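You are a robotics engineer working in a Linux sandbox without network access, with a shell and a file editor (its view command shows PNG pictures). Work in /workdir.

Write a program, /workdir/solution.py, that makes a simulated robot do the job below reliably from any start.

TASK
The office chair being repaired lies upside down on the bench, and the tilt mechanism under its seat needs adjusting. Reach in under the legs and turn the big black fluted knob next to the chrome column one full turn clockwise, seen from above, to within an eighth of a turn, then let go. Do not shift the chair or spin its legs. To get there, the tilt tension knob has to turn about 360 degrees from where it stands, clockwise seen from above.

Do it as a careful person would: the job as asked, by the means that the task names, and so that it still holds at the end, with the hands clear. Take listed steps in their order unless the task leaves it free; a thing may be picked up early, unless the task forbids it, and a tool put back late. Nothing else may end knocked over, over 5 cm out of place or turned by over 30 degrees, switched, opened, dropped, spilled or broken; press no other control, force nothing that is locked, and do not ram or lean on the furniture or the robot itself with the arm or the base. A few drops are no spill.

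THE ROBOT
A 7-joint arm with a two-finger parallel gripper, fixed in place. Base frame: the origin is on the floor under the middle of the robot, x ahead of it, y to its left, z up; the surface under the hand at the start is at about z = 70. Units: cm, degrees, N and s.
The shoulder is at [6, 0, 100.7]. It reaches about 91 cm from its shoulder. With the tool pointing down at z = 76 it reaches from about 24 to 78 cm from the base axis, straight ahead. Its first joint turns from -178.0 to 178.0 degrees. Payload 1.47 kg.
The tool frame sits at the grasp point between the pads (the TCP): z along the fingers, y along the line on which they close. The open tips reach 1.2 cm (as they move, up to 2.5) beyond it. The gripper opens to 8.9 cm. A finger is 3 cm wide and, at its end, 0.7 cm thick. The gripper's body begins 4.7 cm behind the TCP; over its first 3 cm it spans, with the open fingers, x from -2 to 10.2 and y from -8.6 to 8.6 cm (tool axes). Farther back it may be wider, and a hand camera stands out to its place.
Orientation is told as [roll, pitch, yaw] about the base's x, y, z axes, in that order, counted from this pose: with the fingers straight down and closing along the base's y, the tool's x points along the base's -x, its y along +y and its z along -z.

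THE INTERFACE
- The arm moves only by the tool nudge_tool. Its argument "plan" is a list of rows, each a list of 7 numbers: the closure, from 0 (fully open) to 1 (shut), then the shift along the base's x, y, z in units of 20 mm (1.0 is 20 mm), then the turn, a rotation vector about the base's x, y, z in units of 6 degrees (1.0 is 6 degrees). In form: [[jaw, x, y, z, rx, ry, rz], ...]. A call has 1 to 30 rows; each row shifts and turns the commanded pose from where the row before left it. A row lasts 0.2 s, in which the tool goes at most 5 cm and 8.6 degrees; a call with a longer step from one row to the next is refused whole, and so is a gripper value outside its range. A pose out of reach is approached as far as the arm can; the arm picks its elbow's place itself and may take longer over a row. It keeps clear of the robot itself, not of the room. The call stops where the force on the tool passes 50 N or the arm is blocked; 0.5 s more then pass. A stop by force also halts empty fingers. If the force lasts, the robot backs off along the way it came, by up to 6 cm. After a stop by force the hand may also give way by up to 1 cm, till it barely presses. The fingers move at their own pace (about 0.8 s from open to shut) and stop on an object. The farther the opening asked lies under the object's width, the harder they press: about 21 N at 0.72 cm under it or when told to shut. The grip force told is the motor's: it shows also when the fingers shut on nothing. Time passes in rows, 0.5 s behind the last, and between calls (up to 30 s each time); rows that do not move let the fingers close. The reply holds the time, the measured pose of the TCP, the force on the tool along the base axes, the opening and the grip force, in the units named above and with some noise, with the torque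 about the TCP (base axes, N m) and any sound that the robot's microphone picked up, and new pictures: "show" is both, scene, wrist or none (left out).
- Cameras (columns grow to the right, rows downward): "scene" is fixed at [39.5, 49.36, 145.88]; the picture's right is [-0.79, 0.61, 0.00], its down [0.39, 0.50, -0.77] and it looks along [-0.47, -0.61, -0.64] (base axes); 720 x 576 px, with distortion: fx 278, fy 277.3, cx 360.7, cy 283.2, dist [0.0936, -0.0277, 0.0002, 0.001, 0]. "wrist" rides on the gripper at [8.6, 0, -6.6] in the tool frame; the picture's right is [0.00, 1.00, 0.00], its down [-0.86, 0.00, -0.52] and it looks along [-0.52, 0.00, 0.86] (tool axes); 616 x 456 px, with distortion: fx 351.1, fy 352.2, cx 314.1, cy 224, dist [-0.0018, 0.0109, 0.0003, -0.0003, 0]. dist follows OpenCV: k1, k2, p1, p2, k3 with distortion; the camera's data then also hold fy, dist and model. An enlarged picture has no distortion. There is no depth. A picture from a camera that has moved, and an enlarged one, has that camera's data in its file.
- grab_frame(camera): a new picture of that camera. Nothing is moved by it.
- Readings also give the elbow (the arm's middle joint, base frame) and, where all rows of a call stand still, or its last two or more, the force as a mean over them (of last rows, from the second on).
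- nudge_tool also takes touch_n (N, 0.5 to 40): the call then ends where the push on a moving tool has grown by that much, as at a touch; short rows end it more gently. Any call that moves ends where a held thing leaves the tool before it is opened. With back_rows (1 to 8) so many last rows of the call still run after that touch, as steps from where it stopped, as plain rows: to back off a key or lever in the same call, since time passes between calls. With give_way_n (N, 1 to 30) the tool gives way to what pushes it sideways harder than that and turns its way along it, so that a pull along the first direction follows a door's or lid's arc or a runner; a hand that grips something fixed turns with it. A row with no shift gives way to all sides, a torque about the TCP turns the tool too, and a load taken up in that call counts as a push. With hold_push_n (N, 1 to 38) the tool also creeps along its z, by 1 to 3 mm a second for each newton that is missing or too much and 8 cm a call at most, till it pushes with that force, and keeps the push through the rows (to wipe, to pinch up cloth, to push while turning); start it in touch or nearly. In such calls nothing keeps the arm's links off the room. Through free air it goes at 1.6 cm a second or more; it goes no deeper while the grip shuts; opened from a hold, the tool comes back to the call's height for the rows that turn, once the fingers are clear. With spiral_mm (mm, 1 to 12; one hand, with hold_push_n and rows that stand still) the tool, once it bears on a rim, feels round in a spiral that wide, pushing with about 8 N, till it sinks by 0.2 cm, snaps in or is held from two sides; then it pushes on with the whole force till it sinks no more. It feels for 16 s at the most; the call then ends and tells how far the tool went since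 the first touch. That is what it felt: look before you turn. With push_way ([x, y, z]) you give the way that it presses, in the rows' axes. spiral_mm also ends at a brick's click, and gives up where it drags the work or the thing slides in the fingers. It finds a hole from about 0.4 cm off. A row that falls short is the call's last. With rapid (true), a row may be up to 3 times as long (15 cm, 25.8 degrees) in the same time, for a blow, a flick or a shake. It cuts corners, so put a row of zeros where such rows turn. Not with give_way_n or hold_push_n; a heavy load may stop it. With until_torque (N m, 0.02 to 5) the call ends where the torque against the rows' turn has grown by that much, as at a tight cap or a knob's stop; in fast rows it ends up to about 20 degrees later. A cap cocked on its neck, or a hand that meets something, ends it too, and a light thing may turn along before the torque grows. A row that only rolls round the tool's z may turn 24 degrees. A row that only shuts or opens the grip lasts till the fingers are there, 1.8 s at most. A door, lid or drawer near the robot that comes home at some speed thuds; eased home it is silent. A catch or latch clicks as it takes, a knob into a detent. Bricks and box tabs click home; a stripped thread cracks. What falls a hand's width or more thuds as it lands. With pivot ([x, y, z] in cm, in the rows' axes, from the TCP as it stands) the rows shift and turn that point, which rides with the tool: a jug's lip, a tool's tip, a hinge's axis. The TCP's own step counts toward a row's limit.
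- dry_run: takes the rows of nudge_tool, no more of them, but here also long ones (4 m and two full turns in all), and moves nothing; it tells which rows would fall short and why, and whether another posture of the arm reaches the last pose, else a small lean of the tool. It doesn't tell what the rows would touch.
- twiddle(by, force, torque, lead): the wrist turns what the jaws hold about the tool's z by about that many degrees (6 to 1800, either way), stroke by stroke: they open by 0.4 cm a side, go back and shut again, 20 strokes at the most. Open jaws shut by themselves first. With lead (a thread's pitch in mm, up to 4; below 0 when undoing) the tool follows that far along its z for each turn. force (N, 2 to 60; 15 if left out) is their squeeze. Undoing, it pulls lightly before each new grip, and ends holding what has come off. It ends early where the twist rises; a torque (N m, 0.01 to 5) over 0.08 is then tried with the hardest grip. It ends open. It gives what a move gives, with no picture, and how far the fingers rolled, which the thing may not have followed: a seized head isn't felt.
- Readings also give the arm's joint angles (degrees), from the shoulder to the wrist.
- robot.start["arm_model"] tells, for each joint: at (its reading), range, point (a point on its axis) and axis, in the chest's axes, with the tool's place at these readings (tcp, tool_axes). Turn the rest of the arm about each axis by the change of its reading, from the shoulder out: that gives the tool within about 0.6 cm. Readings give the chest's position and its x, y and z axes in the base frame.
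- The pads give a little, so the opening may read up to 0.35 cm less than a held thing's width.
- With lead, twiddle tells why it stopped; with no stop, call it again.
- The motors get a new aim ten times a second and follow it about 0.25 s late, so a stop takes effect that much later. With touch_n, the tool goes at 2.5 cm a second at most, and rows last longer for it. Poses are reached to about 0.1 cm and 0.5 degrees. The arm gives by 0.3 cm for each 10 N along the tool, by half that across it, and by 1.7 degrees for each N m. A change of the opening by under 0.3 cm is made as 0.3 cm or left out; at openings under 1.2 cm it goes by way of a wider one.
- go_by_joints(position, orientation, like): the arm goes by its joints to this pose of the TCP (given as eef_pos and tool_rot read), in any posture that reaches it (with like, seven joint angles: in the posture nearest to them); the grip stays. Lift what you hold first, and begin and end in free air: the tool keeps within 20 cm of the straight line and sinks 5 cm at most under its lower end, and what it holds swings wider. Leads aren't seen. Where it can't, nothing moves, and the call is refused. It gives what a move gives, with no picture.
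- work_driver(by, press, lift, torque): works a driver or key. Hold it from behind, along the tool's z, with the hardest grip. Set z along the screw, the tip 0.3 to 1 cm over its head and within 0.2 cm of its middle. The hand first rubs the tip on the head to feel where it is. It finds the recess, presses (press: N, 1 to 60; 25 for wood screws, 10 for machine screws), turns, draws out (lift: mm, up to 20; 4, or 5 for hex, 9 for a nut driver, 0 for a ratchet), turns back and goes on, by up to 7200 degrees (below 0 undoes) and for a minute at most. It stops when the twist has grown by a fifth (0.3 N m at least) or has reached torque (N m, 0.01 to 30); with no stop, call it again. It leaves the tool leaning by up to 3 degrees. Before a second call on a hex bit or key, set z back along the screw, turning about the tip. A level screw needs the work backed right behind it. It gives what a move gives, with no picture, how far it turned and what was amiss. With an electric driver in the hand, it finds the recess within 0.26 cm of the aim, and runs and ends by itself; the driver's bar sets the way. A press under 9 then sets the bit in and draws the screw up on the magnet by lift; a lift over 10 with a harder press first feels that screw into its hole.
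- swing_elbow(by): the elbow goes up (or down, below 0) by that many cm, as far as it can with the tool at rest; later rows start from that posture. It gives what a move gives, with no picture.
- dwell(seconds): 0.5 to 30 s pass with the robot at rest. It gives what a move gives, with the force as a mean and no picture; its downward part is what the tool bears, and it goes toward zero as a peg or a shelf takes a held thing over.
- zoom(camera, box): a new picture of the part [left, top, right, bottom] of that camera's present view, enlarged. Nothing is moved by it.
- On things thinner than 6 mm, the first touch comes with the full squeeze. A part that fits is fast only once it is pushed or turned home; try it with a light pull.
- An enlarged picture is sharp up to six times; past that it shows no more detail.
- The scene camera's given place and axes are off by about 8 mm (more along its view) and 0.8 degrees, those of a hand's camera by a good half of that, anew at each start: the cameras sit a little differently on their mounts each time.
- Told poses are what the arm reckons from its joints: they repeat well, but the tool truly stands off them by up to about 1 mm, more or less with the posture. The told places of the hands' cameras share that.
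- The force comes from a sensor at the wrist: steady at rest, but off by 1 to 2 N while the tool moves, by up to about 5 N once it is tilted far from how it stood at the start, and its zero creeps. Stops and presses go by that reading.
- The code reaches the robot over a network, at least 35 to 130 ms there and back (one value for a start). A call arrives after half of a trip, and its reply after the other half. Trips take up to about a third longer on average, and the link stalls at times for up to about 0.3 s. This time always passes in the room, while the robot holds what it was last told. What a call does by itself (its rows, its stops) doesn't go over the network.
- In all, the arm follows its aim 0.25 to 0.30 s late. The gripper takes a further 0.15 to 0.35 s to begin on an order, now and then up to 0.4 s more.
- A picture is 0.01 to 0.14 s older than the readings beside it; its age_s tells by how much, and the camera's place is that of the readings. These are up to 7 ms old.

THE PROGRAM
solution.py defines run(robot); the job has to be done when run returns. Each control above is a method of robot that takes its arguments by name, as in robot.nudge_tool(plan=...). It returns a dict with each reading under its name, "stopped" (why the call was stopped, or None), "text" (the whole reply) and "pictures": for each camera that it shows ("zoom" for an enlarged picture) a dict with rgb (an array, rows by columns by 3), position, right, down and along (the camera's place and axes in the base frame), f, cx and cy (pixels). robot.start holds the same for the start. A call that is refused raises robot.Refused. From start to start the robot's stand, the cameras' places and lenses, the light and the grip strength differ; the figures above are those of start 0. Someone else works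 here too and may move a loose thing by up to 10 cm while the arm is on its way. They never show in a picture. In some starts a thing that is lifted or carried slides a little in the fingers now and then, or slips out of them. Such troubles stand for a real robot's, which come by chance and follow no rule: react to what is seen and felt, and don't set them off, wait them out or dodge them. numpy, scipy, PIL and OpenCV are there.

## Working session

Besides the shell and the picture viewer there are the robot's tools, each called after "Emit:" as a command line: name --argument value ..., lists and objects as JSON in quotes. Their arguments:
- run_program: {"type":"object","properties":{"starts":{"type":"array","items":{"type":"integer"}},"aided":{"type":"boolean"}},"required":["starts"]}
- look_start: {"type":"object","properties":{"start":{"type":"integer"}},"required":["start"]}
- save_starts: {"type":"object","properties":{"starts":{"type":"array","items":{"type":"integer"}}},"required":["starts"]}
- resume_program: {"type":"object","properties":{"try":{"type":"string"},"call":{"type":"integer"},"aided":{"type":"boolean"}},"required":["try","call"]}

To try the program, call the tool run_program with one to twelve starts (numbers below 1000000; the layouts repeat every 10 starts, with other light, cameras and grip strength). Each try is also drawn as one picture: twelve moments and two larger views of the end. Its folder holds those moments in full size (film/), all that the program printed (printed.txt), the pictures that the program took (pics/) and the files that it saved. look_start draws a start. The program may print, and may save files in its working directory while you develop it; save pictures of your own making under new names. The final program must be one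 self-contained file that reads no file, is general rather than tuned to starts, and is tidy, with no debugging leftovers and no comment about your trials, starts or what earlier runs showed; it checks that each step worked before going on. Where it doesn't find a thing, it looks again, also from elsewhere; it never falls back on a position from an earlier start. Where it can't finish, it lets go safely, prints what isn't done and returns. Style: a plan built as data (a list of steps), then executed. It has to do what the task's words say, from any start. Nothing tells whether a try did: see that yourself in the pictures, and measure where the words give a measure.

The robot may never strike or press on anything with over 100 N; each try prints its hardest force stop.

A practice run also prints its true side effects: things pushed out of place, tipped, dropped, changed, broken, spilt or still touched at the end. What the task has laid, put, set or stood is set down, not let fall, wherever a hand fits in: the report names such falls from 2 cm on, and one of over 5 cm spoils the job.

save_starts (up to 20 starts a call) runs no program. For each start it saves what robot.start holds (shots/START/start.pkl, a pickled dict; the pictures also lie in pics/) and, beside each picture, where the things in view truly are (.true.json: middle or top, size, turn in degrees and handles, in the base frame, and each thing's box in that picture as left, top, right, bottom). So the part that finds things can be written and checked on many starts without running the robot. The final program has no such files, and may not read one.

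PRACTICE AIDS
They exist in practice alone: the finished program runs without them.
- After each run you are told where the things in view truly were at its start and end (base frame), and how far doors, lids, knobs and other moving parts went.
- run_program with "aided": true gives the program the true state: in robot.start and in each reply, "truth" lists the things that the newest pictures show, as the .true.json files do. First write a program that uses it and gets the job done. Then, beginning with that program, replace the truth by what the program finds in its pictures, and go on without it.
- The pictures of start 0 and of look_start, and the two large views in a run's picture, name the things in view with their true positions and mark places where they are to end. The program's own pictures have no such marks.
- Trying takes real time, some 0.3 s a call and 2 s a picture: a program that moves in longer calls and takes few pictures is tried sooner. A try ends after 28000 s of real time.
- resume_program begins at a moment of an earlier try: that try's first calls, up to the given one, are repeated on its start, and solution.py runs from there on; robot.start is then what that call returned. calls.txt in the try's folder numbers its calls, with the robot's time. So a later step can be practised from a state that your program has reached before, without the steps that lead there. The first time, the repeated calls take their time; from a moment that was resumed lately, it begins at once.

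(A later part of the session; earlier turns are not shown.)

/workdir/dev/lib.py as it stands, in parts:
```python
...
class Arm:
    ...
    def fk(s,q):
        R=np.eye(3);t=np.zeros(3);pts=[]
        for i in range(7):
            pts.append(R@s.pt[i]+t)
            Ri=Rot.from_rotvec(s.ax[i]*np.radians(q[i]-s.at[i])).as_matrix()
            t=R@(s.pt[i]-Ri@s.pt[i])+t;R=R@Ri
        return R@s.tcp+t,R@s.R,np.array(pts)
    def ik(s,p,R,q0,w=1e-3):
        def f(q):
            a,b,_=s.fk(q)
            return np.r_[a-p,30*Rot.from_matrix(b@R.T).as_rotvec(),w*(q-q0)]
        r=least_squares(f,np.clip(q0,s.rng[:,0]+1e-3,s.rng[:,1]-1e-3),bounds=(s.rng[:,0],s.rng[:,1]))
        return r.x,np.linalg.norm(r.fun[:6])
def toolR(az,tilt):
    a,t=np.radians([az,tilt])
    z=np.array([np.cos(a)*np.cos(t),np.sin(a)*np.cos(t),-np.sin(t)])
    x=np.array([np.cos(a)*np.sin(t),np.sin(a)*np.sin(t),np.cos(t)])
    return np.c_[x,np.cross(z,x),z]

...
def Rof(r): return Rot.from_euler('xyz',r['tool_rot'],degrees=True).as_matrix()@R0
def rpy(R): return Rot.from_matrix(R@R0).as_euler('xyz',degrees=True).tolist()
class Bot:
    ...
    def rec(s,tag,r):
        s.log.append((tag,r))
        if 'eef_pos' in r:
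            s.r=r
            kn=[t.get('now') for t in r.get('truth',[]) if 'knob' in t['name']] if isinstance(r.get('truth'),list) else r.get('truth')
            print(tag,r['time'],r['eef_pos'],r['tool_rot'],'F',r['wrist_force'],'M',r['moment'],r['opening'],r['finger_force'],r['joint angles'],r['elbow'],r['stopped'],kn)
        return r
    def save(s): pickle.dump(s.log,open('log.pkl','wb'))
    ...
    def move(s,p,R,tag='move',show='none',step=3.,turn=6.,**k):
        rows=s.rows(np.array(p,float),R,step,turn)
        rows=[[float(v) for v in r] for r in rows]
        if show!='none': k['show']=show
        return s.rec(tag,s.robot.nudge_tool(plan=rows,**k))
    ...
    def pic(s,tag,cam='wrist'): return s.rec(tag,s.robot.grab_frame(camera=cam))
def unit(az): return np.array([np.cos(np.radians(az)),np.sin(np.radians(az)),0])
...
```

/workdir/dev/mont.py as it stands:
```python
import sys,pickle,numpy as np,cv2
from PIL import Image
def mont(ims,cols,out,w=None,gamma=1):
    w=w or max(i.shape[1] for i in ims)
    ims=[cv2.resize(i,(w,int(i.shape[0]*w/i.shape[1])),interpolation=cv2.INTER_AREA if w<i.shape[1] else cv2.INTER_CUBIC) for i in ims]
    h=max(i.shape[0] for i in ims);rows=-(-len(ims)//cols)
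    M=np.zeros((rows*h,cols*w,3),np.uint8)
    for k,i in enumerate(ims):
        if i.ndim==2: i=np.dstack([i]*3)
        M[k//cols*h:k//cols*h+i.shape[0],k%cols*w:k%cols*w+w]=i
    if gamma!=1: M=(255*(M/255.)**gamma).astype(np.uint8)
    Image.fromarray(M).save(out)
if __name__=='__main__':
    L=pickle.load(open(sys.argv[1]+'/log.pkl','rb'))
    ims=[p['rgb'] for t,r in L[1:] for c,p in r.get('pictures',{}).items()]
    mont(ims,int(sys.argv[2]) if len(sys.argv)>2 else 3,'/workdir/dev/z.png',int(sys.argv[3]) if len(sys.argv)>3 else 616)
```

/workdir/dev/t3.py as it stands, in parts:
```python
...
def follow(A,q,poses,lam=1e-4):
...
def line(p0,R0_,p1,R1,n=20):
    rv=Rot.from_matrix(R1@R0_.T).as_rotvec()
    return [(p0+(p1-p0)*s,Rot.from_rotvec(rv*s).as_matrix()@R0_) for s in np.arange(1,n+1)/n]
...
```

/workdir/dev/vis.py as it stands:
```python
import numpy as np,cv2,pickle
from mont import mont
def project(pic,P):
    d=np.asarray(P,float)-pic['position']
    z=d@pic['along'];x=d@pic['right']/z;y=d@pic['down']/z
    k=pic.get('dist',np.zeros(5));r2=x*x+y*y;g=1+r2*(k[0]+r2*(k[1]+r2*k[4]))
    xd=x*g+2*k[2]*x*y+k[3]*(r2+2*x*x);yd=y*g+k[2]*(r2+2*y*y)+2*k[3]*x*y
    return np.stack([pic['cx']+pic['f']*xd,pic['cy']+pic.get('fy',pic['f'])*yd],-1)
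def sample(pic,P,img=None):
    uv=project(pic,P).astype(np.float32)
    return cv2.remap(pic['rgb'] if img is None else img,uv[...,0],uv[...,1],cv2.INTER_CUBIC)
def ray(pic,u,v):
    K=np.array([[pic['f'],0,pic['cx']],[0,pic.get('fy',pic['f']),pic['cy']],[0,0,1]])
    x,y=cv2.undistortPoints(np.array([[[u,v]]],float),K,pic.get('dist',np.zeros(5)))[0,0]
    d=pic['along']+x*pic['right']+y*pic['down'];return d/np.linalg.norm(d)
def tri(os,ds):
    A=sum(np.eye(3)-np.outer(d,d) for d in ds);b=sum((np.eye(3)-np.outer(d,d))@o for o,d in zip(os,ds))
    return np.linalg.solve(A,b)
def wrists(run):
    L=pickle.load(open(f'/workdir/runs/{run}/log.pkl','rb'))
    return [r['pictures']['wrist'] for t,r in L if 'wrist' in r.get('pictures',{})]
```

View /workdir/dev/z.png

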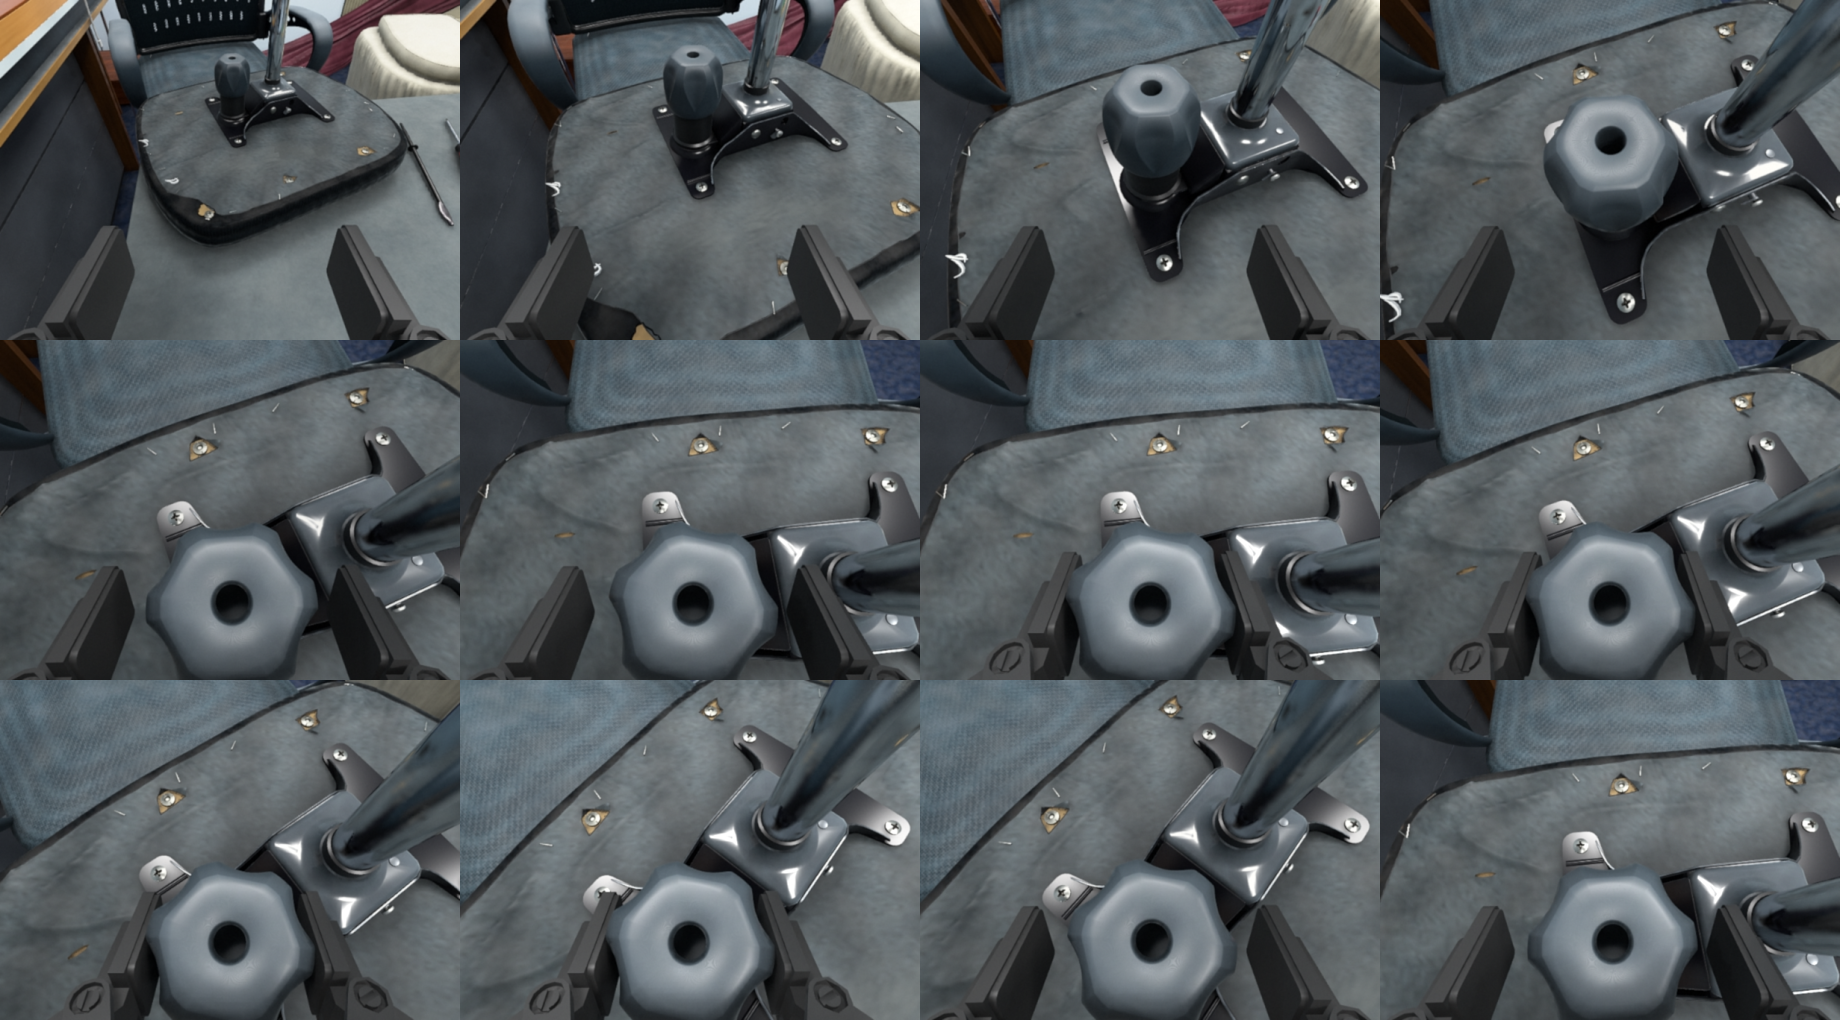

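View /workdir/runs/004_start3/film.png

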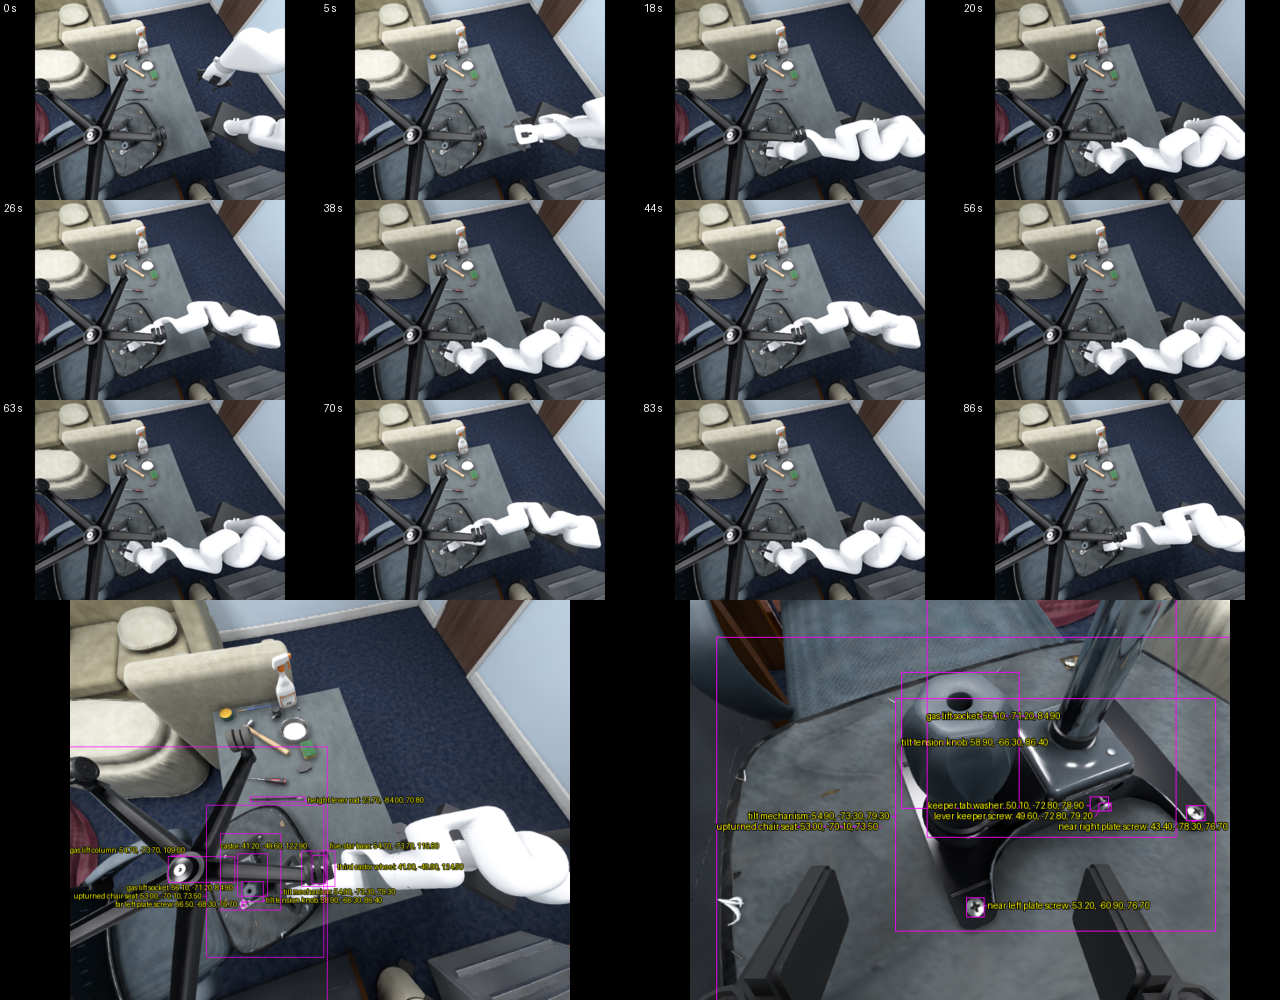

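```bash
cd /workdir/dev; cat > t7.py <<'E'
from t3 import *
np.set_printoptions(precision=0,suppress=True,linewidth=200)
env=np.array([[x,y,z] for x,y,z in [(0,5.2,1.2),(0,-5.2,1.2),(2,8.6,-4.7),(-2,8.6,-4.7),(2,-8.6,-4.7),(-2,-8.6,-4.7),(10.2,2,-4.7),(10.2,-2,-4.7),(11,0,-8)]+[(6*np.cos(a),6*np.sin(a),z) for a in np.arange(0,6.28,.78) for z in (-12,-20,-29)]])
for s in range(20):
    d=pickle.load(open(f'../shots/{s}/start.pkl','rb'));A=Arm(d)
    S=np.array([6.,0,0]);p=np.array(d['eef_pos']);v=p-S;r=np.hypot(*v[:2]);az=np.degrees(np.arctan2(v[1],v[0]))
    p1=p.copy();p1[:2]=S[:2]+v[:2]*min(1,32/r)
    q=follow(A,d['joint angles'],line(p,Rof(d),p1,Rof(d)))[-1][0]
    q1,_=A.ik(S+unit(az)*44+[0,0,99],toolR(az,15),np.array([az,-5,0,170,0,-60,0]))
    mx=0;zmin=999;back=0
    for t in np.linspace(0,1,40):
        a,R,pts=A.fk(q+(q1-q)*t);E=a+env@R.T
        hi=E[E[:,2]>111]
        if len(hi): mx=max(mx,np.hypot(hi[:,0]-6,hi[:,1]).max())
        zmin=min(zmin,E[:,2].min())
    print(s,round(r),q,q1,'max r above 111:',round(mx,1),'zmin',round(zmin,1))
E
python3 t7.py
cd ..; cat > dev/ex3.py <<'E'
def run(robot):
    b=Bot(robot)
    try:
        S=np.array([6.,0,0])
        p=np.array(b.r['eef_pos']);d=p-S;r=np.hypot(*d[:2]);az0=np.degrees(np.arctan2(d[1],d[0]))
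        if r>32: p[:2]=S[:2]+d[:2]*32/r; b.move(p,Rof(b.r))
        K=None
        def survey(a,tag):
            b.rec('joints',robot.go_by_joints(position=(S+unit(a)*44+[0,0,99]).tolist(),orientation=rpy(toolR(a,15)),like=[float(a),-3,0,171,0,-64,0]))
            return b.pic(tag)
        survey(az0,'pan')
        for a in sorted([az0+30*k for k in range(-7,8) if k and abs(az0+30*k)<100]): survey(a,'pan')
        for t,r in b.log:
            for x in r.get('truth',[]):
                if 'knob' in x['name']: K=np.array(x['centre'])
        az=np.degrees(np.arctan2(K[1],K[0]-6))
        chair=-45 if az<-30 else 0
        survey(az,'s0')
        T=40;a0=chair+6;a1=a0-40
        G=K+[0,0,0.2]
        def pose(a,back=1.): return G-toolR(a,T)[:,2]*back,toolR(a,T)
        b.move(K-unit(az)*24+[0,0,7],toolR(az,15),'ap',show='wrist')
        b.move(K-unit(az)*14+[0,0,4],toolR(az,22),'ap',show='wrist')
        b.move(K-unit(az)*7+[0,0,2],toolR(az,T),'ap',show='wrist')
        b.move(*pose(az),'in',show='wrist',step=1,touch_n=8)
        assert np.linalg.norm(np.array(b.r['eef_pos'])-pose(az)[0])<.4
        def arc(f,t,tag,**k):
            n=int(np.ceil(abs(t-f)/5))
            piv=(K-np.array(b.r['eef_pos']))*[1,1,0]
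            b.rec(tag,robot.nudge_tool(plan=[[b.jaw,0,0,0,0,0,float(t-f)/n/6]]*n,pivot=piv.tolist(),show='wrist',**k))
            assert np.linalg.norm(np.array(b.r['eef_pos'])-pose(t)[0])<.7
        arc(az,a1,'back',touch_n=8);arc(a1,a0,'back',touch_n=8);b.pic('sc','scene')
        for s in (40,25,10):
            b.jaw=1;b.rec('shut',robot.nudge_tool(plan=[[1,0,0,0,0,0,0]]))
            arc(a0,a0-s,'turn',touch_n=15,until_torque=1.2)
            if s==40: b.pic('sc','scene')
            b.jaw=0;b.rec('open',robot.nudge_tool(plan=[[0,0,0,0,0,0,0]]))
            arc(a0-s,a0,'back',touch_n=8)
        arc(a0,az,'back')
        b.move(K-unit(az)*7+[0,0,2],toolR(az,T),'out',show='wrist')
    finally: b.save()
E
cat dev/lib.py dev/ex3.py | sed 's/^            print(tag,r\[.time.\]\(.*\)$/            open("trace.txt","a").write(" ".join(map(str,(tag,r["time"]\1))+"\\n")/' > solution.py; grep -n trace solution.py; python3 -c "import ast;ast.parse(open('solution.py').read())"
```

```text
0 42 [-92. -25.   0. 104.   0. 101.  88.] [-92.  -2.   0. 171.   0. -64.  -0.] max r above 111: 56.4 zmin 96.3
1 33 [-84. -42.  40.  98.  28. 114. 140.] [ -6.  -2.   0. 171.   0. -64.  -0.] max r above 111: 56.1 zmin 96.3
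2 40 [  78.  -45.  -39.  113.  -28.  103. -139.] [  9.  -2.   0. 171.   0. -64.  -0.] max r above 111: 52.9 zmin 96.3
3 40 [-92. -29.   0. 117.   0.  92.  88.] [-92.  -2.  -0. 171.  -0. -64.   0.] max r above 111: 52.2 zmin 95.5
4 41 [  40.  -30.   -0.  120.   -0.   90. -140.] [ 40.  -2.   0. 171.  -0. -64.   0.] max r above 111: 51.1 zmin 94.2
5 38 [-90. -51.  42. 116.  33. 105. 128.] [-14.  -2.   0. 171.   0. -64.   0.] max r above 111: 51.8 zmin 96.3
6 38 [-96. -25.   0. 102.  -0. 102.  84.] [-96.  -2.   0. 171.   0. -64.  -0.] max r above 111: 56.7 zmin 96.3
7 27 [  59.  -38.  -16.  113.  -10.  104. -136.] [ 30.  -2.  -0. 171.  -0. -64.   0.] max r above 111: 53.4 zmin 96.2
8 32 [  76.  -39.  -34.  114.  -21.   99. -135.] [ 20.  -2.  -0. 171.  -0. -64.   0.] max r above 111: 53.4 zmin 96.3
9 44 [-33. -29.   1. 117.   0.  92. 147.] [-32.  -2.   0. 171.   0. -64.  -0.] max r above 111: 52.9 zmin 94.4
10 41 [-38. -23.   0.  98.   0. 105. 142.] [-38.  -2.   0. 171.   0. -64.  -0.] max r above 111: 57.0 zmin 96.0
11 33 [  69.  -31.  -31.  101.  -16.  106. -142.] [ 19.  -2.   0. 171.   0. -64.  -0.] max r above 111: 55.8 zmin 96.3
12 33 [  71.  -30.  -32.   96.  -16.  109. -142.] [ 19.  -2.   0. 171.   0. -64.  -0.] max r above 111: 56.5 zmin 96.3
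13 43 [-57. -24.  -3. 100.  -1. 104. 119.] [-62.  -2.  -0. 171.  -0. -64.   0.] max r above 111: 56.5 zmin 96.3
14 27 [  55.  -34.  -13.  107.   -7.  107. -137.] [ 33.  -2.   0. 171.   0. -64.  -0.] max r above 111: 54.5 zmin 96.3
15 42 [-46. -30.  13. 118.   6.  91. 145.] [-28.  -2.  -0. 171.  -0. -64.  -0.] max r above 111: 52.2 zmin 94.4
16 41 [-42. -30.  10. 119.   5.  91. 146.] [-28.  -2.  -0. 171.  -0. -64.   0.] max r above 111: 51.7 zmin 94.3
17 39 [  45.  -29.    0.  116.    0.   93. -135.] [ 46.  -2.   0. 171.   0. -64.  -0.] max r above 111: 53.0 zmin 94.7
18 36 [-88. -53.  42. 114.  34. 107. 131.] [ -8.  -2.  -0. 171.  -0. -64.   0.] max r above 111: 51.8 zmin 96.3
19 41 [  33.  -23.    1.   97.    0.  106. -146.] [ 34.  -2.  -0. 171.  -0. -64.  -0.] max r above 111: 57.2 zmin 96.0
42:            open("trace.txt","a").write(" ".join(map(str,(tag,r["time"],r['eef_pos'],r['tool_rot'],'F',r['wrist_force'],'M',r['moment'],r['opening'],r['finger_force'],r['joint angles'],r['elbow'],r['stopped'],kn)))+"\n")
```

```bash
cd /workdir/dev; cat > t7.py <<'E'
from t3 import *
np.set_printoptions(precision=0,suppress=True,linewidth=200)
env=np.array([[x,y,z] for x,y,z in [(0,5.2,1.2),(0,-5.2,1.2),(2,8.6,-4.7),(-2,8.6,-4.7),(2,-8.6,-4.7),(-2,-8.6,-4.7),(10.2,2,-4.7),(10.2,-2,-4.7),(11,0,-8)]+[(6*np.cos(a),6*np.sin(a),z) for a in np.arange(0,6.28,.78) for z in (-12,-20,-29)]])
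for RR,ZZ,mid in ((30,98,0),(30,100,1)):
 for s in range(0,20,1):
    d=pickle.load(open(f'../shots/{s}/start.pkl','rb'));A=Arm(d)
    S=np.array([6.,0,0]);p=np.array(d['eef_pos']);v=p-S;r=np.hypot(*v[:2]);az=np.degrees(np.arctan2(v[1],v[0]))
    p1=S+unit(az)*RR+[0,0,p[2]];p2=S+unit(az)*RR+[0,0,ZZ]
    q=follow(A,d['joint angles'],line(p,Rof(d),p1,Rof(d))+line(p1,Rof(d),p2,Rof(d)))[-1][0]
    qm,_=A.ik(p2,toolR(az,90),np.array([az,-30,0,150,0,60,0]))
    q1,_=A.ik(S+unit(az)*44+[0,0,99],toolR(az,15),np.array([az,-5,0,170,0,-60,0]))
    mx=0;zmin=999;back=0;rm=0
    for qa,qb in ([(q,qm),(qm,q1)] if mid else [(q,q1)]):
      for t in np.linspace(0,1,40):
        a,R,pts=A.fk(qa+(qb-qa)*t);E=a+env@R.T
        hi=E[E[:,2]>112]
        if len(hi): mx=max(mx,np.hypot(hi[:,0]-6,hi[:,1]).max())
        zmin=min(zmin,E[:,2].min());rm=max(rm,np.hypot(E[:,0]-6,E[:,1]).max())
    if s%2==0 or s==1: print(s,round(r),q,qm if mid else '','max r above 112:',round(mx,1),'zmin',round(zmin,1),'rmax',round(rm))
E
python3 t7.py
```

```text
0 42 [-92. -35.   0. 146.   0.  69.  88.]  max r above 112: 38.3 zmin 90.7 rmax 49
1 33 [-75. -62.  49. 142.  42.  89. 132.]  max r above 112: 40.4 zmin 96.0 rmax 50
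2 40 [  72.  -56.  -47.  143.  -38.   84. -134.]  max r above 112: 40.9 zmin 94.9 rmax 50
4 41 [  40.  -35.   -0.  146.   -0.   69. -140.]  max r above 112: 38.3 zmin 90.0 rmax 50
6 38 [-96. -35.   0. 146.  -0.  69.  84.]  max r above 112: 38.3 zmin 90.8 rmax 49
8 32 [  72.  -48.  -40.  144.  -29.   78. -131.]  max r above 112: 37.0 zmin 93.1 rmax 50
10 41 [-38. -35.   0. 146.   0.  69. 142.]  max r above 112: 38.4 zmin 90.0 rmax 50
12 33 [  65.  -45.  -37.  144.  -26.   76. -136.]  max r above 112: 37.2 zmin 92.5 rmax 50
14 27 [  54.  -36.  -18.  145.  -11.   70. -137.]  max r above 112: 38.2 zmin 90.4 rmax 50
16 41 [-41. -35.  11. 146.   7.  69. 145.]  max r above 112: 38.2 zmin 90.1 rmax 50
18 36 [-82. -65.  50. 142.  44.  92. 127.]  max r above 112: 40.1 zmin 96.3 rmax 50
0 42 [-92. -35.   0. 143.   0.  72.  88.] [-92. -35.   0. 143.   0.  72.   0.] max r above 112: 38.8 zmin 93.8 rmax 50
1 33 [-76. -61.  47. 139.  40.  91. 133.] [ -6. -35.   0. 143.   0.  72.   0.] max r above 112: 38.8 zmin 93.8 rmax 50
2 40 [  72.  -56.  -45.  140.  -36.   87. -135.] [  9. -35.   0. 143.   0.  72.  -0.] max r above 112: 38.8 zmin 93.8 rmax 50
4 41 [  40.  -35.   -0.  143.   -0.   72. -140.] [ 40. -35.   0. 143.   0.  72.  -0.] max r above 112: 38.8 zmin 93.8 rmax 50
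6 38 [-96. -35.   0. 143.  -0.  72.  84.] [-96. -35.   0. 143.   0.  72.   0.] max r above 112: 38.8 zmin 93.8 rmax 50
8 32 [  72.  -48.  -39.  141.  -28.   81. -132.] [ 20. -35.  -0. 143.   0.  72.  -0.] max r above 112: 38.8 zmin 93.8 rmax 50
10 41 [-38. -35.   0. 143.   0.  72. 142.] [-38. -35.   0. 143.   0.  72.   0.] max r above 112: 38.8 zmin 93.8 rmax 50
12 33 [  66.  -45.  -36.  141.  -25.   79. -136.] [ 19. -35.   0. 143.   0.  72.   0.] max r above 112: 38.8 zmin 93.8 rmax 50
14 27 [  54.  -37.  -17.  143.  -11.   74. -137.] [ 33. -35.   0. 143.  -0.  72.  -0.] max r above 112: 38.8 zmin 93.8 rmax 50
16 41 [-42. -36.  11. 143.   7.  73. 145.] [-28. -35.  -0. 143.  -0.  72.  -0.] max r above 112: 38.8 zmin 93.8 rmax 50
18 36 [-82. -65.  48. 139.  42.  94. 127.] [ -8. -35.  -0. 143.  -0.  72.  -0.] max r above 112: 38.8 zmin 93.8 rmax 50
```

```bash
cd /workdir/dev; cat > t8.py <<'E'
from vis import *
np.set_printoptions(precision=1,suppress=True)
for s,uv,uv2 in ((0,(423,348),(347,341)),(7,(500,453),(455,380)),(8,(0,0),(0,0))):
    p=pickle.load(open(f'../shots/{s}/start.pkl','rb'))['pictures']['scene']
    for q in (uv,uv2):
        d=ray(p,*q);print(s,p['position']+d*(74-p['position'][2])/d[2])
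ims=[pickle.load(open(f'../shots/{s}/start.pkl','rb'))['pictures']['scene']['rgb'] for s in range(10,19)]
mont(ims,3,'z.png',540)
E
python3 t8.py
```

```text
0 [-9.8 17.8 74. ]
0 [ 7.5  1.  74. ]
7 [-11.6  16.   74. ]
7 [ 4.1 -0.2 74. ]
8 [-284.   126.3   74. ]
8 [-284.   126.3   74. ]
```

View /workdir/dev/z.png

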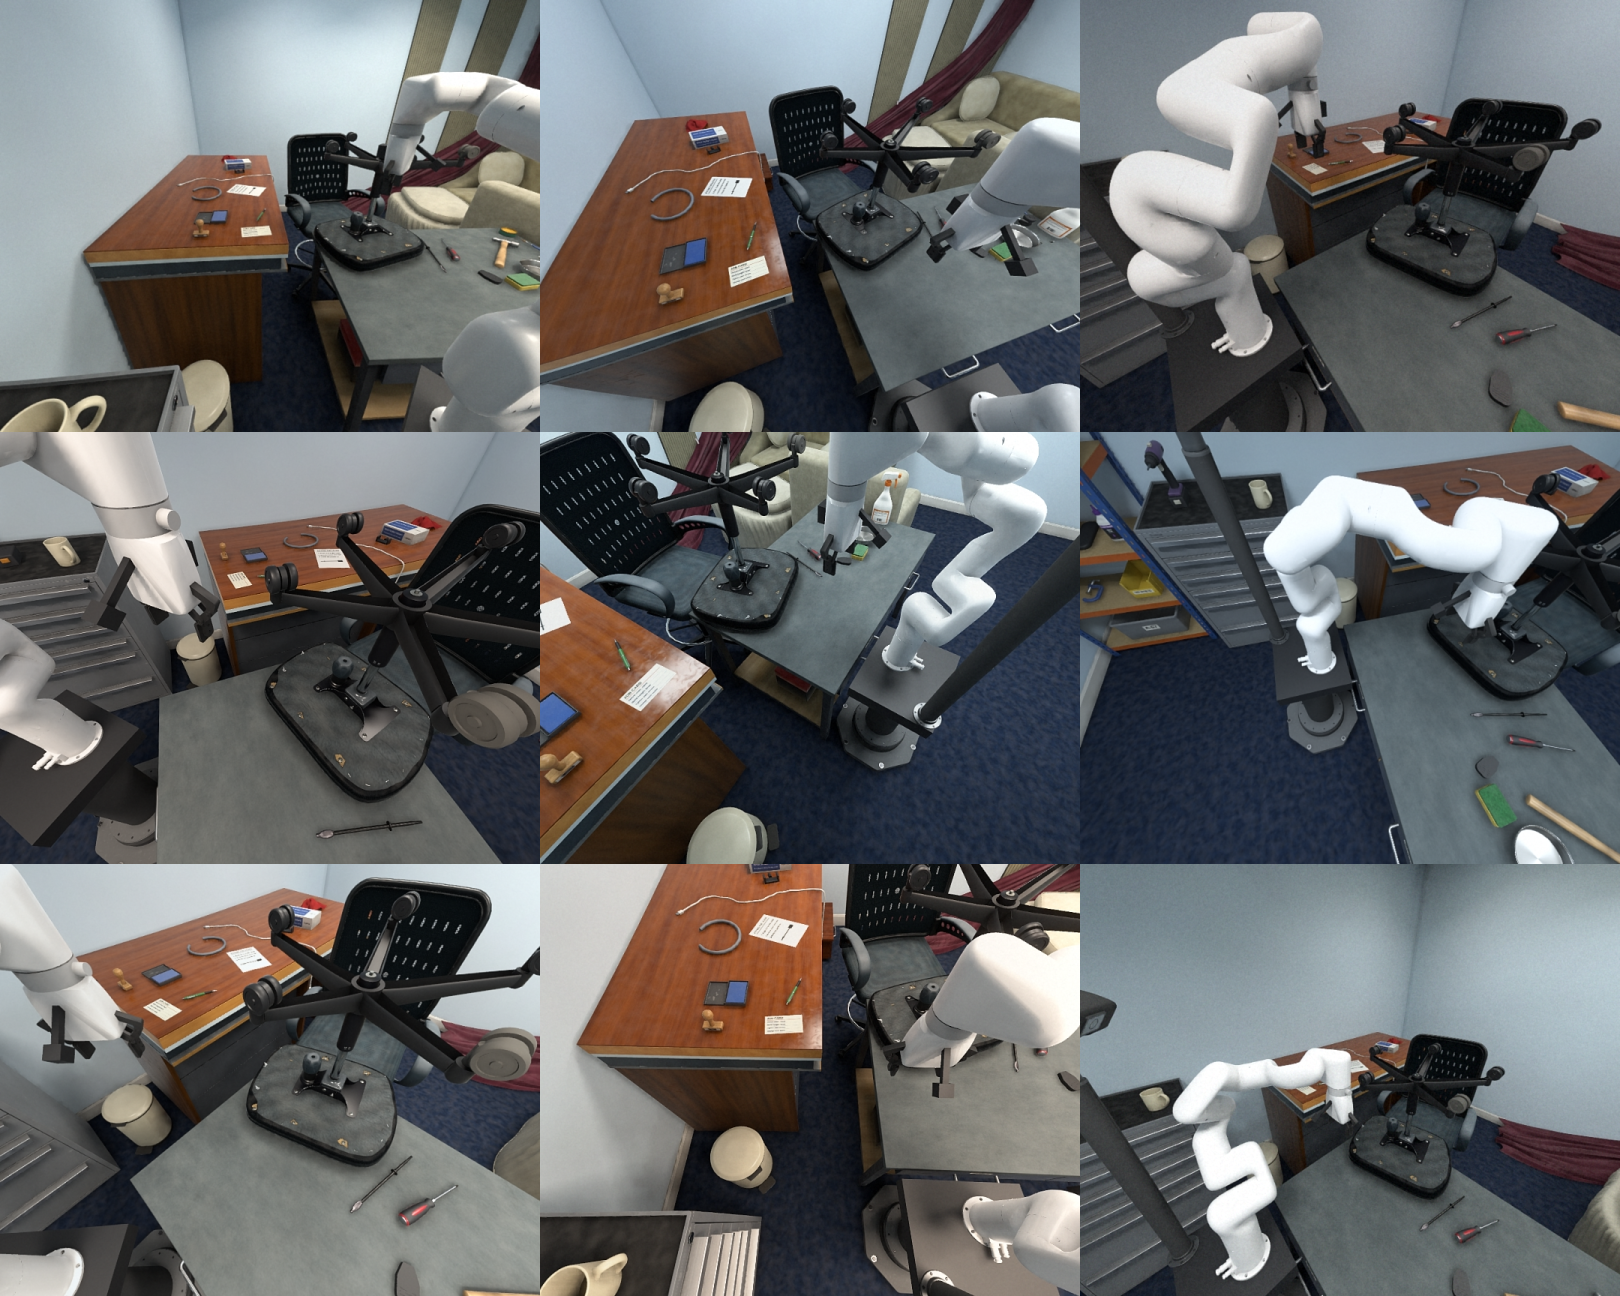

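```bash
cd /workdir/dev; cat > t7.py <<'E'
from t3 import *
np.set_printoptions(precision=0,suppress=True,linewidth=200)
env=np.array([[x,y,z] for x,y,z in [(0,5.2,1.2),(0,-5.2,1.2),(2,8.6,-4.7),(-2,8.6,-4.7),(2,-8.6,-4.7),(-2,-8.6,-4.7),(10.2,2,-4.7),(10.2,-2,-4.7),(11,0,-8)]+[(6*np.cos(a),6*np.sin(a),z) for a in np.arange(0,6.28,.78) for z in (-12,-20,-29)]])
M=np.array([-11,17.])
for RR,ZZ in ((30,98),(34,97),(36,96),(38,95)):
 out=[]
 for s in range(20):
    d=pickle.load(open(f'../shots/{s}/start.pkl','rb'));A=Arm(d)
    S=np.array([6.,0,0]);p=np.array(d['eef_pos']);v=p-S;r=np.hypot(*v[:2]);az=np.degrees(np.arctan2(v[1],v[0]))
    p1=S+unit(az)*min(r,RR)+[0,0,p[2]];p2=S+unit(az)*RR+[0,0,ZZ]
    o=follow(A,d['joint angles'],line(p,Rof(d),p1,Rof(d),5)+line(p1,Rof(d),p2,Rof(d),8));q=o[-1][0]
    q1,_=A.ik(S+unit(az)*44+[0,0,99],toolR(az,15),np.array([az,-5,0,170,0,-60,0]))
    mx=0;zmin=999;md=99;rm=0
    for qq in [x[0] for x in o[4:]]+[q+(q1-q)*t for t in np.linspace(0,1,40)]:
        a,R,pts=A.fk(qq);E=a+env@R.T
        hi=E[E[:,2]>112]
        if len(hi): mx=max(mx,np.hypot(hi[:,0]-6,hi[:,1]).max())
        zmin=min(zmin,E[:,2].min());rm=max(rm,np.hypot(E[:,0]-6,E[:,1]).max())
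        md=min(md,np.linalg.norm(pts[2][:2]-M),np.linalg.norm(pts[3][:2]-M))
    out.append((mx,zmin,rm,md,min(np.linalg.norm(A.fk(d['joint angles'])[2][2][:2]-M),99)))
 o=np.array(out);print(RR,ZZ,'r above 112',o[:,0].max().round(1),'zmin',o[:,1].min().round(1),'rmax',o[:,2].max().round(),'mast',o[:,3],'at start',o[:,4].min().round())
E
python3 t7.py
```

```text
30 98 r above 112 40.9 zmin 89.9 rmax 50.0 mast [18.  5. 22. 18. 24.  7. 19. 24. 23.  8.  7. 23. 23.  8. 24.  7.  7. 24.  6. 24.] at start 16.0
34 97 r above 112 44.6 zmin 89.1 rmax 51.0 mast [18.  7. 22. 18. 24.  9. 19. 24. 23. 11. 11. 23. 23. 11. 24. 10. 10. 24.  7. 23.] at start 16.0
36 96 r above 112 45.2 zmin 88.5 rmax 52.0 mast [18.  8. 22. 18. 24. 10. 19. 24. 23. 13. 13. 23. 23. 13. 24. 12. 12. 24.  8. 23.] at start 16.0
38 95 r above 112 49.8 zmin 88.0 rmax 53.0 mast [19.  9. 23. 19. 24. 11. 19. 24. 23. 15. 15. 23. 23. 15. 24. 14. 14. 24.  9. 23.] at start 16.0
```

```bash
cd /workdir/dev; cat > t7.py <<'E'
from t3 import *
import glob
np.set_printoptions(precision=0,suppress=True,linewidth=200)
env=np.array([[x,y,z] for x,y,z in [(0,5.2,1.2),(0,-5.2,1.2),(2,8.6,-4.7),(-2,8.6,-4.7),(2,-8.6,-4.7),(-2,-8.6,-4.7),(10.2,2,-4.7),(10.2,-2,-4.7),(11,0,-8)]+[(6*np.cos(a),6*np.sin(a),z) for a in np.arange(0,6.28,.78) for z in (-12,-20,-29)]])
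M=np.array([-11,17.])
for R1,RR,ZZ,TT,keep in ((99,33,92,90,1),(38,33,92,90,1),(99,33,92,90,0),(99,36,92,75,1),(99,38,92,60,1),(39,38,92,60,1),(39,38,92,60,0)):
 out=[]
 for s in range(20):
    d=pickle.load(open(f'../shots/{s}/start.pkl','rb'));A=Arm(d)
    S=np.array([6.,0,0]);p=np.array(d['eef_pos']);v=p-S;r=np.hypot(*v[:2]);az=np.degrees(np.arctan2(v[1],v[0]))
    p1=S+unit(az)*min(r,R1)+[0,0,p[2]];p2=S+unit(az)*RR+[0,0,ZZ]
    o=follow(A,d['joint angles'],line(p,Rof(d),p1,Rof(d),5));q=o[-1][0]
    j1=q[0] if keep else az
    qm,_=A.ik(p2,toolR(az,TT),np.array([j1,-20,az-j1,145,0,55,0]),w=1e-2)
    q1,_=A.ik(S+unit(az)*44+[0,0,99],toolR(az,15),np.array([az,-5,0,170,0,-60,0]))
    mx=0;zmin=999;md=99;rm=0
    for qq in [q+(qm-q)*t for t in np.linspace(0,1,20)]+[qm+(q1-qm)*t for t in np.linspace(0,1,20)]:
        a,R,pts=A.fk(qq);E=a+env@R.T
        hi=E[E[:,2]>113]
        if len(hi): mx=max(mx,np.hypot(hi[:,0]-6,hi[:,1]).max())
        zmin=min(zmin,E[:,2].min());rm=max(rm,np.hypot(E[:,0]-6,E[:,1]).max())
        md=min(md,np.linalg.norm(pts[2][:2]-M),np.linalg.norm(pts[3][:2]-M))
    out.append((mx,zmin,rm,md))
    if s==18: print(qm)
 o=np.array(out);print(R1,RR,ZZ,TT,keep,'zmin',o[:,1].min().round(1),'rmax',o[:,2].max().round(),'\n  r',o[:,0],'\n  mast',o[:,3])
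E
python3 t7.py
```

```text
[-63. -38.  50. 147.  31.  64. -26.]
99 33 92 90 1 zmin 89.1 rmax 52.0 
  r [51. 45. 48. 49. 49. 46. 47. 40. 42. 51. 50. 45. 45. 52. 41. 50. 48. 48. 44. 50.] 
  mast [18.  8. 22. 18. 24. 10. 19. 24. 23. 13. 12. 23. 23. 13. 24. 12. 12. 24.  9. 23.]
[-63. -38.  50. 147.  31.  64. -26.]
38 33 92 90 1 zmin 89.1 rmax 50.0 
  r [47. 45. 46. 47. 47. 46. 47. 40. 42. 47. 48. 45. 45. 48. 41. 46. 46. 47. 44. 48.] 
  mast [18.  8. 22. 18. 24. 10. 19. 24. 23. 13. 12. 23. 23. 13. 24. 12. 12. 24.  9. 23.]
[ -8. -24.  -0. 149.   0.  56.  -0.]
99 33 92 90 0 zmin 89.1 rmax 52.0 
  r [51. 43. 46. 49. 49. 44. 47. 40. 42. 51. 50. 44. 45. 52. 41. 50. 48. 48. 42. 50.] 
  mast [18.  8. 19. 18. 24.  8. 19. 23. 22. 13. 12. 22. 22. 13. 23. 13. 13. 24.  7. 24.]
[-56. -40.  47. 154.  42.  47. -31.]
99 36 92 75 1 zmin 90.6 rmax 52.0 
  r [51. 46. 49. 49. 50. 47. 48. 42. 43. 52. 51. 46. 47. 52. 43. 50. 49. 48. 46. 51.] 
  mast [18.  6. 22. 18. 24.  8. 19. 24. 23. 11. 10. 23. 23. 11. 24. 10. 10. 24.  6. 24.]
[-48. -40.  47. 161.  59.  29. -42.]
99 38 92 60 1 zmin 91.0 rmax 54.0 
  r [52. 49. 51. 50. 51. 49. 50. 43. 45. 53. 52. 48. 49. 54. 45. 51. 49. 49. 48. 53.] 
  mast [18.  6. 22. 18. 24.  6. 19. 23. 23. 10.  9. 23. 23. 10. 24. 10. 10. 24.  5. 24.]
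[-48. -40.  47. 161.  59.  29. -42.]
39 38 92 60 1 zmin 91.0 rmax 51.0 
  r [50. 49. 50. 49. 48. 49. 50. 43. 45. 49. 51. 48. 49. 51. 45. 49. 48. 49. 48. 51.] 
  mast [18.  6. 22. 18. 24.  6. 19. 23. 23. 10.  9. 23. 23. 10. 24. 10. 10. 24.  5. 24.]
[ -8. -31.  -0. 166.   0.  15.  -0.]
39 38 92 60 0 zmin 91.0 rmax 51.0 
  r [50. 46. 48. 49. 48. 46. 50. 43. 44. 49. 51. 47. 48. 51. 45. 49. 49. 49. 45. 51.] 
  mast [18.  7. 19. 18. 24.  7. 19. 23. 22. 10.  9. 22. 22. 11. 23. 11. 11. 24.  6. 24.]
```

```bash
cd /workdir/dev; cat > t7.py <<'E'
from t3 import *
import glob
np.set_printoptions(precision=0,suppress=True,linewidth=200)
env=np.array([[x,y,z] for x,y,z in [(0,5.2,1.2),(0,-5.2,1.2),(2,8.6,-4.7),(-2,8.6,-4.7),(2,-8.6,-4.7),(-2,-8.6,-4.7),(10.2,2,-4.7),(10.2,-2,-4.7),(11,0,-8)]+[(6*np.cos(a),6*np.sin(a),z) for a in np.arange(0,6.28,.78) for z in (-12,-20,-29)]])
M=np.array([-11,17.])
for J2,J4,J6 in ((-15,140,65),(-15,135,80),(-18,138,75),(-12,135,80)):
 out=[]
 for s in range(20):
    d=pickle.load(open(f'../shots/{s}/start.pkl','rb'));A=Arm(d)
    S=np.array([6.,0,0]);p=np.array(d['eef_pos']);v=p-S;r=np.hypot(*v[:2]);az=np.degrees(np.arctan2(v[1],v[0]))
    q=np.array(d['joint angles'])
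    qm=np.array([q[0],J2,az-q[0],J4,0,J6,q[6]])
    q1=np.array([az,-2,0,171,0,-64,0])
    mx=[];zmin=999;md=99;rm=0
    for qq in [q+(qm-q)*t for t in np.linspace(0,1,20)]+[qm+(q1-qm)*t for t in np.linspace(0,1,20)]:
        a,R,pts=A.fk(qq);E=a+env@R.T
        hi=E[(E[:,2]>114)&(E[:,2]<130)]
        mx.append(np.hypot(hi[:,0]-6,hi[:,1]).max() if len(hi) else 0)
        zmin=min(zmin,E[:,2].min());rm=max(rm,np.hypot(E[:,0]-6,E[:,1]).max())
        md=min(md,np.linalg.norm(pts[2][:2]-M),np.linalg.norm(pts[3][:2]-M))
    out.append((max(mx),zmin,rm,md,mx[0]))
 o=np.array(out);print(J2,J4,J6,'zmin',o[:,1].min().round(1),'rmax',o[:,2].max().round(),'\n  r ',o[:,0],'\n  r0',o[:,4],'\n  mast',o[:,3])
print(A.fk([0,-2,0,171,0,-64,0]))
E
python3 t7.py
```

```text
-15 140 65 zmin 82.4 rmax 52.0 
  r  [51. 49. 50. 49. 49. 49. 48. 45. 46. 51. 49. 47. 47. 52. 45. 49. 47. 47. 49. 49.] 
  r0 [51. 37. 46. 48. 49. 44. 47. 33. 38. 51. 49. 39. 39. 52. 34. 49. 47. 47. 42. 48.] 
  mast [20. 16. 23. 20. 24. 19. 20. 24. 24. 17. 17. 24. 23. 17. 24. 16. 16. 24. 18. 24.]
-15 135 80 zmin 83.4 rmax 52.0 
  r  [51. 50. 51. 48. 49. 50. 47. 46. 47. 51. 49. 47. 48. 52. 46. 49. 47. 47. 50. 48.] 
  r0 [51. 37. 46. 48. 49. 44. 47. 33. 38. 51. 49. 39. 39. 52. 34. 49. 47. 47. 42. 48.] 
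  mast [20. 16. 23. 20. 24. 19. 20. 24. 24. 17. 17. 24. 23. 17. 24. 16. 16. 24. 18. 24.]
-18 138 75 zmin 83.3 rmax 52.0 
  r  [51. 49. 50. 48. 49. 49. 47. 45. 46. 51. 49. 47. 47. 52. 44. 49. 47. 47. 49. 48.] 
  r0 [51. 37. 46. 48. 49. 44. 47. 33. 38. 51. 49. 39. 39. 52. 34. 49. 47. 47. 42. 48.] 
  mast [19. 16. 23. 19. 24. 18. 20. 24. 23. 15. 15. 23. 23. 15. 24. 15. 15. 24. 18. 23.]
-12 135 80 zmin 82.6 rmax 52.0 
  r  [51. 50. 51. 48. 49. 50. 48. 47. 48. 51. 50. 48. 48. 52. 46. 49. 48. 47. 50. 50.] 
  r0 [51. 37. 46. 48. 49. 44. 47. 33. 38. 51. 49. 39. 39. 52. 34. 49. 47. 47. 42. 48.] 
  mast [20. 16. 23. 20. 24. 19. 20. 24. 24. 18. 18. 24. 24. 18. 24. 18. 17. 24. 18. 24.]
(array([50.,  0., 99.]), array([[ 0.,  0.,  1.],
       [-0., -1.,  0.],
       [ 1., -0., -0.]]), array([[  6.,   0., 101.],
       [  6.,   0., 101.],
       [  5.,   0., 130.],
       [ 10.,  -0., 130.],
       [ 24.,  -0.,  98.],
       [ 24.,  -0.,  98.],
       [ 36.,   0., 103.]]))
```

```bash
cd /workdir/dev; cat > t7.py <<'E'
from t3 import *
import glob
np.set_printoptions(precision=0,suppress=True,linewidth=200)
env=np.array([[x,y,z] for x,y,z in [(0,5.2,1.2),(0,-5.2,1.2),(2,8.6,-4.7),(-2,8.6,-4.7),(2,-8.6,-4.7),(-2,-8.6,-4.7),(10.2,2,-4.7),(10.2,-2,-4.7),(11,0,-8)]+[(5*np.cos(a),5*np.sin(a),z) for a in np.arange(0,6.28,.78) for z in (-12,-20,-29)]])
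M=np.array([-11,17.])
for J2,J4,dJ6 in ((-18,145,0),(-20,150,0),(-20,150,-15),(-20,155,-25)):
 out=[]
 for s in range(20):
    d=pickle.load(open(f'../shots/{s}/start.pkl','rb'));A=Arm(d)
    S=np.array([6.,0,0]);p=np.array(d['eef_pos']);v=p-S;r=np.hypot(*v[:2]);az=np.degrees(np.arctan2(v[1],v[0]))
    q=np.array(d['joint angles'])
    qm=q.copy();qm[1]=min(q[1],J2);qm[3]=J4;qm[5]+=q[1]+q[3]-qm[1]-qm[3]+dJ6
    q1=np.array([q[0],-2,az-q[0],171,0,-64,0])
    mx=[];zmin=999;md=99;rm=0;rmin=99
    for qq in [q+(qm-q)*t for t in np.linspace(0,1,20)]+[qm+(q1-qm)*t for t in np.linspace(0,1,20)]:
        a,R,pts=A.fk(qq);E=a+env@R.T
        hi=E[(E[:,2]>114)&(E[:,2]<130)]
        mx.append(np.hypot(hi[:,0]-6,hi[:,1]).max() if len(hi) else 0)
        zmin=min(zmin,E[:,2].min());rm=max(rm,np.hypot(E[:,0]-6,E[:,1]).max());rmin=min(rmin,np.hypot(E[:,0]-6,E[:,1]).min())
        md=min(md,np.linalg.norm(pts[2][:2]-M),np.linalg.norm(pts[3][:2]-M))
    out.append((max(mx),zmin,rm,md,mx[0],rmin))
 o=np.array(out);print(J2,J4,dJ6,'zmin',o[:,1].min().round(1),'rmax',o[:,2].max().round(),'\n  r ',o[:,0],'\n  r0',o[:,4],'\n  mast',o[:,3],'\n  rmin',o[:,5])
E
python3 t7.py
```

```text
-18 145 0 zmin 84.8 rmax 52.0 
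  r  [51. 40. 46. 49. 49. 43. 49. 37. 38. 51. 50. 42. 43. 52. 38. 49. 47. 47. 41. 49.] 
  r0 [51. 37. 45. 48. 49. 43. 47. 33. 37. 51. 49. 39. 39. 52. 34. 49. 47. 47. 41. 48.] 
  mast [19. 16. 25. 19. 24. 19. 20. 24. 25. 15. 15. 25. 25. 15. 24. 15. 15. 24. 18. 23.] 
  rmin [15. 15. 15. 15. 15. 15. 15. 15. 15. 15. 15. 15. 15. 15. 15. 15. 15. 15. 15. 15.]
-20 150 0 zmin 83.7 rmax 52.0 
  r  [51. 40. 46. 49. 49. 43. 48. 36. 38. 51. 49. 42. 43. 52. 37. 49. 47. 47. 41. 49.] 
  r0 [51. 37. 45. 48. 49. 43. 47. 33. 37. 51. 49. 39. 39. 52. 34. 49. 47. 47. 41. 48.] 
  mast [19. 16. 25. 19. 24. 19. 19. 24. 25. 14. 14. 25. 25. 14. 24. 14. 14. 24. 18. 23.] 
  rmin [15. 15. 15. 15. 15. 15. 15. 15. 15. 15. 15. 15. 15. 15. 15. 15. 15. 15. 15. 15.]
-20 150 -15 zmin 86.3 rmax 54.0 
  r  [52. 42. 47. 49. 49. 44. 50. 39. 40. 51. 51. 44. 45. 54. 41. 49. 47. 48. 42. 51.] 
  r0 [51. 37. 45. 48. 49. 43. 47. 33. 37. 51. 49. 39. 39. 52. 34. 49. 47. 47. 41. 48.] 
  mast [19. 16. 25. 19. 24. 19. 19. 24. 25. 14. 14. 25. 25. 14. 24. 14. 14. 24. 18. 23.] 
  rmin [15. 15. 15. 15. 15. 15. 15. 15. 15. 15. 15. 15. 15. 15. 15. 15. 15. 15. 15. 15.]
-20 155 -25 zmin 87.2 rmax 55.0 
  r  [54. 44. 47. 50. 50. 45. 51. 40. 41. 51. 52. 45. 47. 55. 42. 49. 48. 48. 43. 52.] 
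  r0 [51. 37. 45. 48. 49. 43. 47. 33. 37. 51. 49. 39. 39. 52. 34. 49. 47. 47. 41. 48.] 
  mast [19. 16. 25. 19. 24. 19. 19. 24. 25. 14. 14. 25. 25. 14. 24. 14. 14. 24. 18. 23.] 
  rmin [15. 15. 15. 15. 15. 15. 15. 15. 15. 15. 15. 15. 15. 15. 15. 15. 15. 15. 15. 15.]
```

```bash
cd /workdir; python3 - <<'E'
s=open('dev/ex3.py').read()
s=s.replace("""        if r>32: p[:2]=S[:2]+d[:2]*32/r; b.move(p,Rof(b.r))
""","""        def posture(q):
            p,R,_=b.arm.fk(q);b.rec('joints',robot.go_by_joints(position=p.tolist(),orientation=rpy(R),like=[float(v) for v in q]))
            open('trace.txt','a').write(f'   wanted {np.array(q)}\\n')
        q=np.array(b.r['joint angles']);qm=q.copy();qm[1]=min(q[1],-19);qm[3]=147;qm[5]+=q[1]+q[3]-qm[1]-qm[3]
        posture(qm);b.pic('sc','scene');posture([q[0],-2,az0-q[0],171,0,-64,0])
""").replace("""            b.rec('joints',robot.go_by_joints(position=(S+unit(a)*44+[0,0,99]).tolist(),orientation=rpy(toolR(a,15)),like=[float(a),-3,0,171,0,-64,0]))
""","""            posture([a,-2,0,171,0,-64,0])
""")
open('dev/ex3.py','w').write(s)
l=open('dev/lib.py').read()
l=l.replace("print(tag,r['time'],","print(tag,r['time'],").replace("r['stopped'],kn)","r['stopped'],kn,file=open('trace.txt','a'))")
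open('dev/lib.py','w').write(l)
E
cat dev/lib.py dev/ex3.py > solution.py
```

```text
(no output)
```

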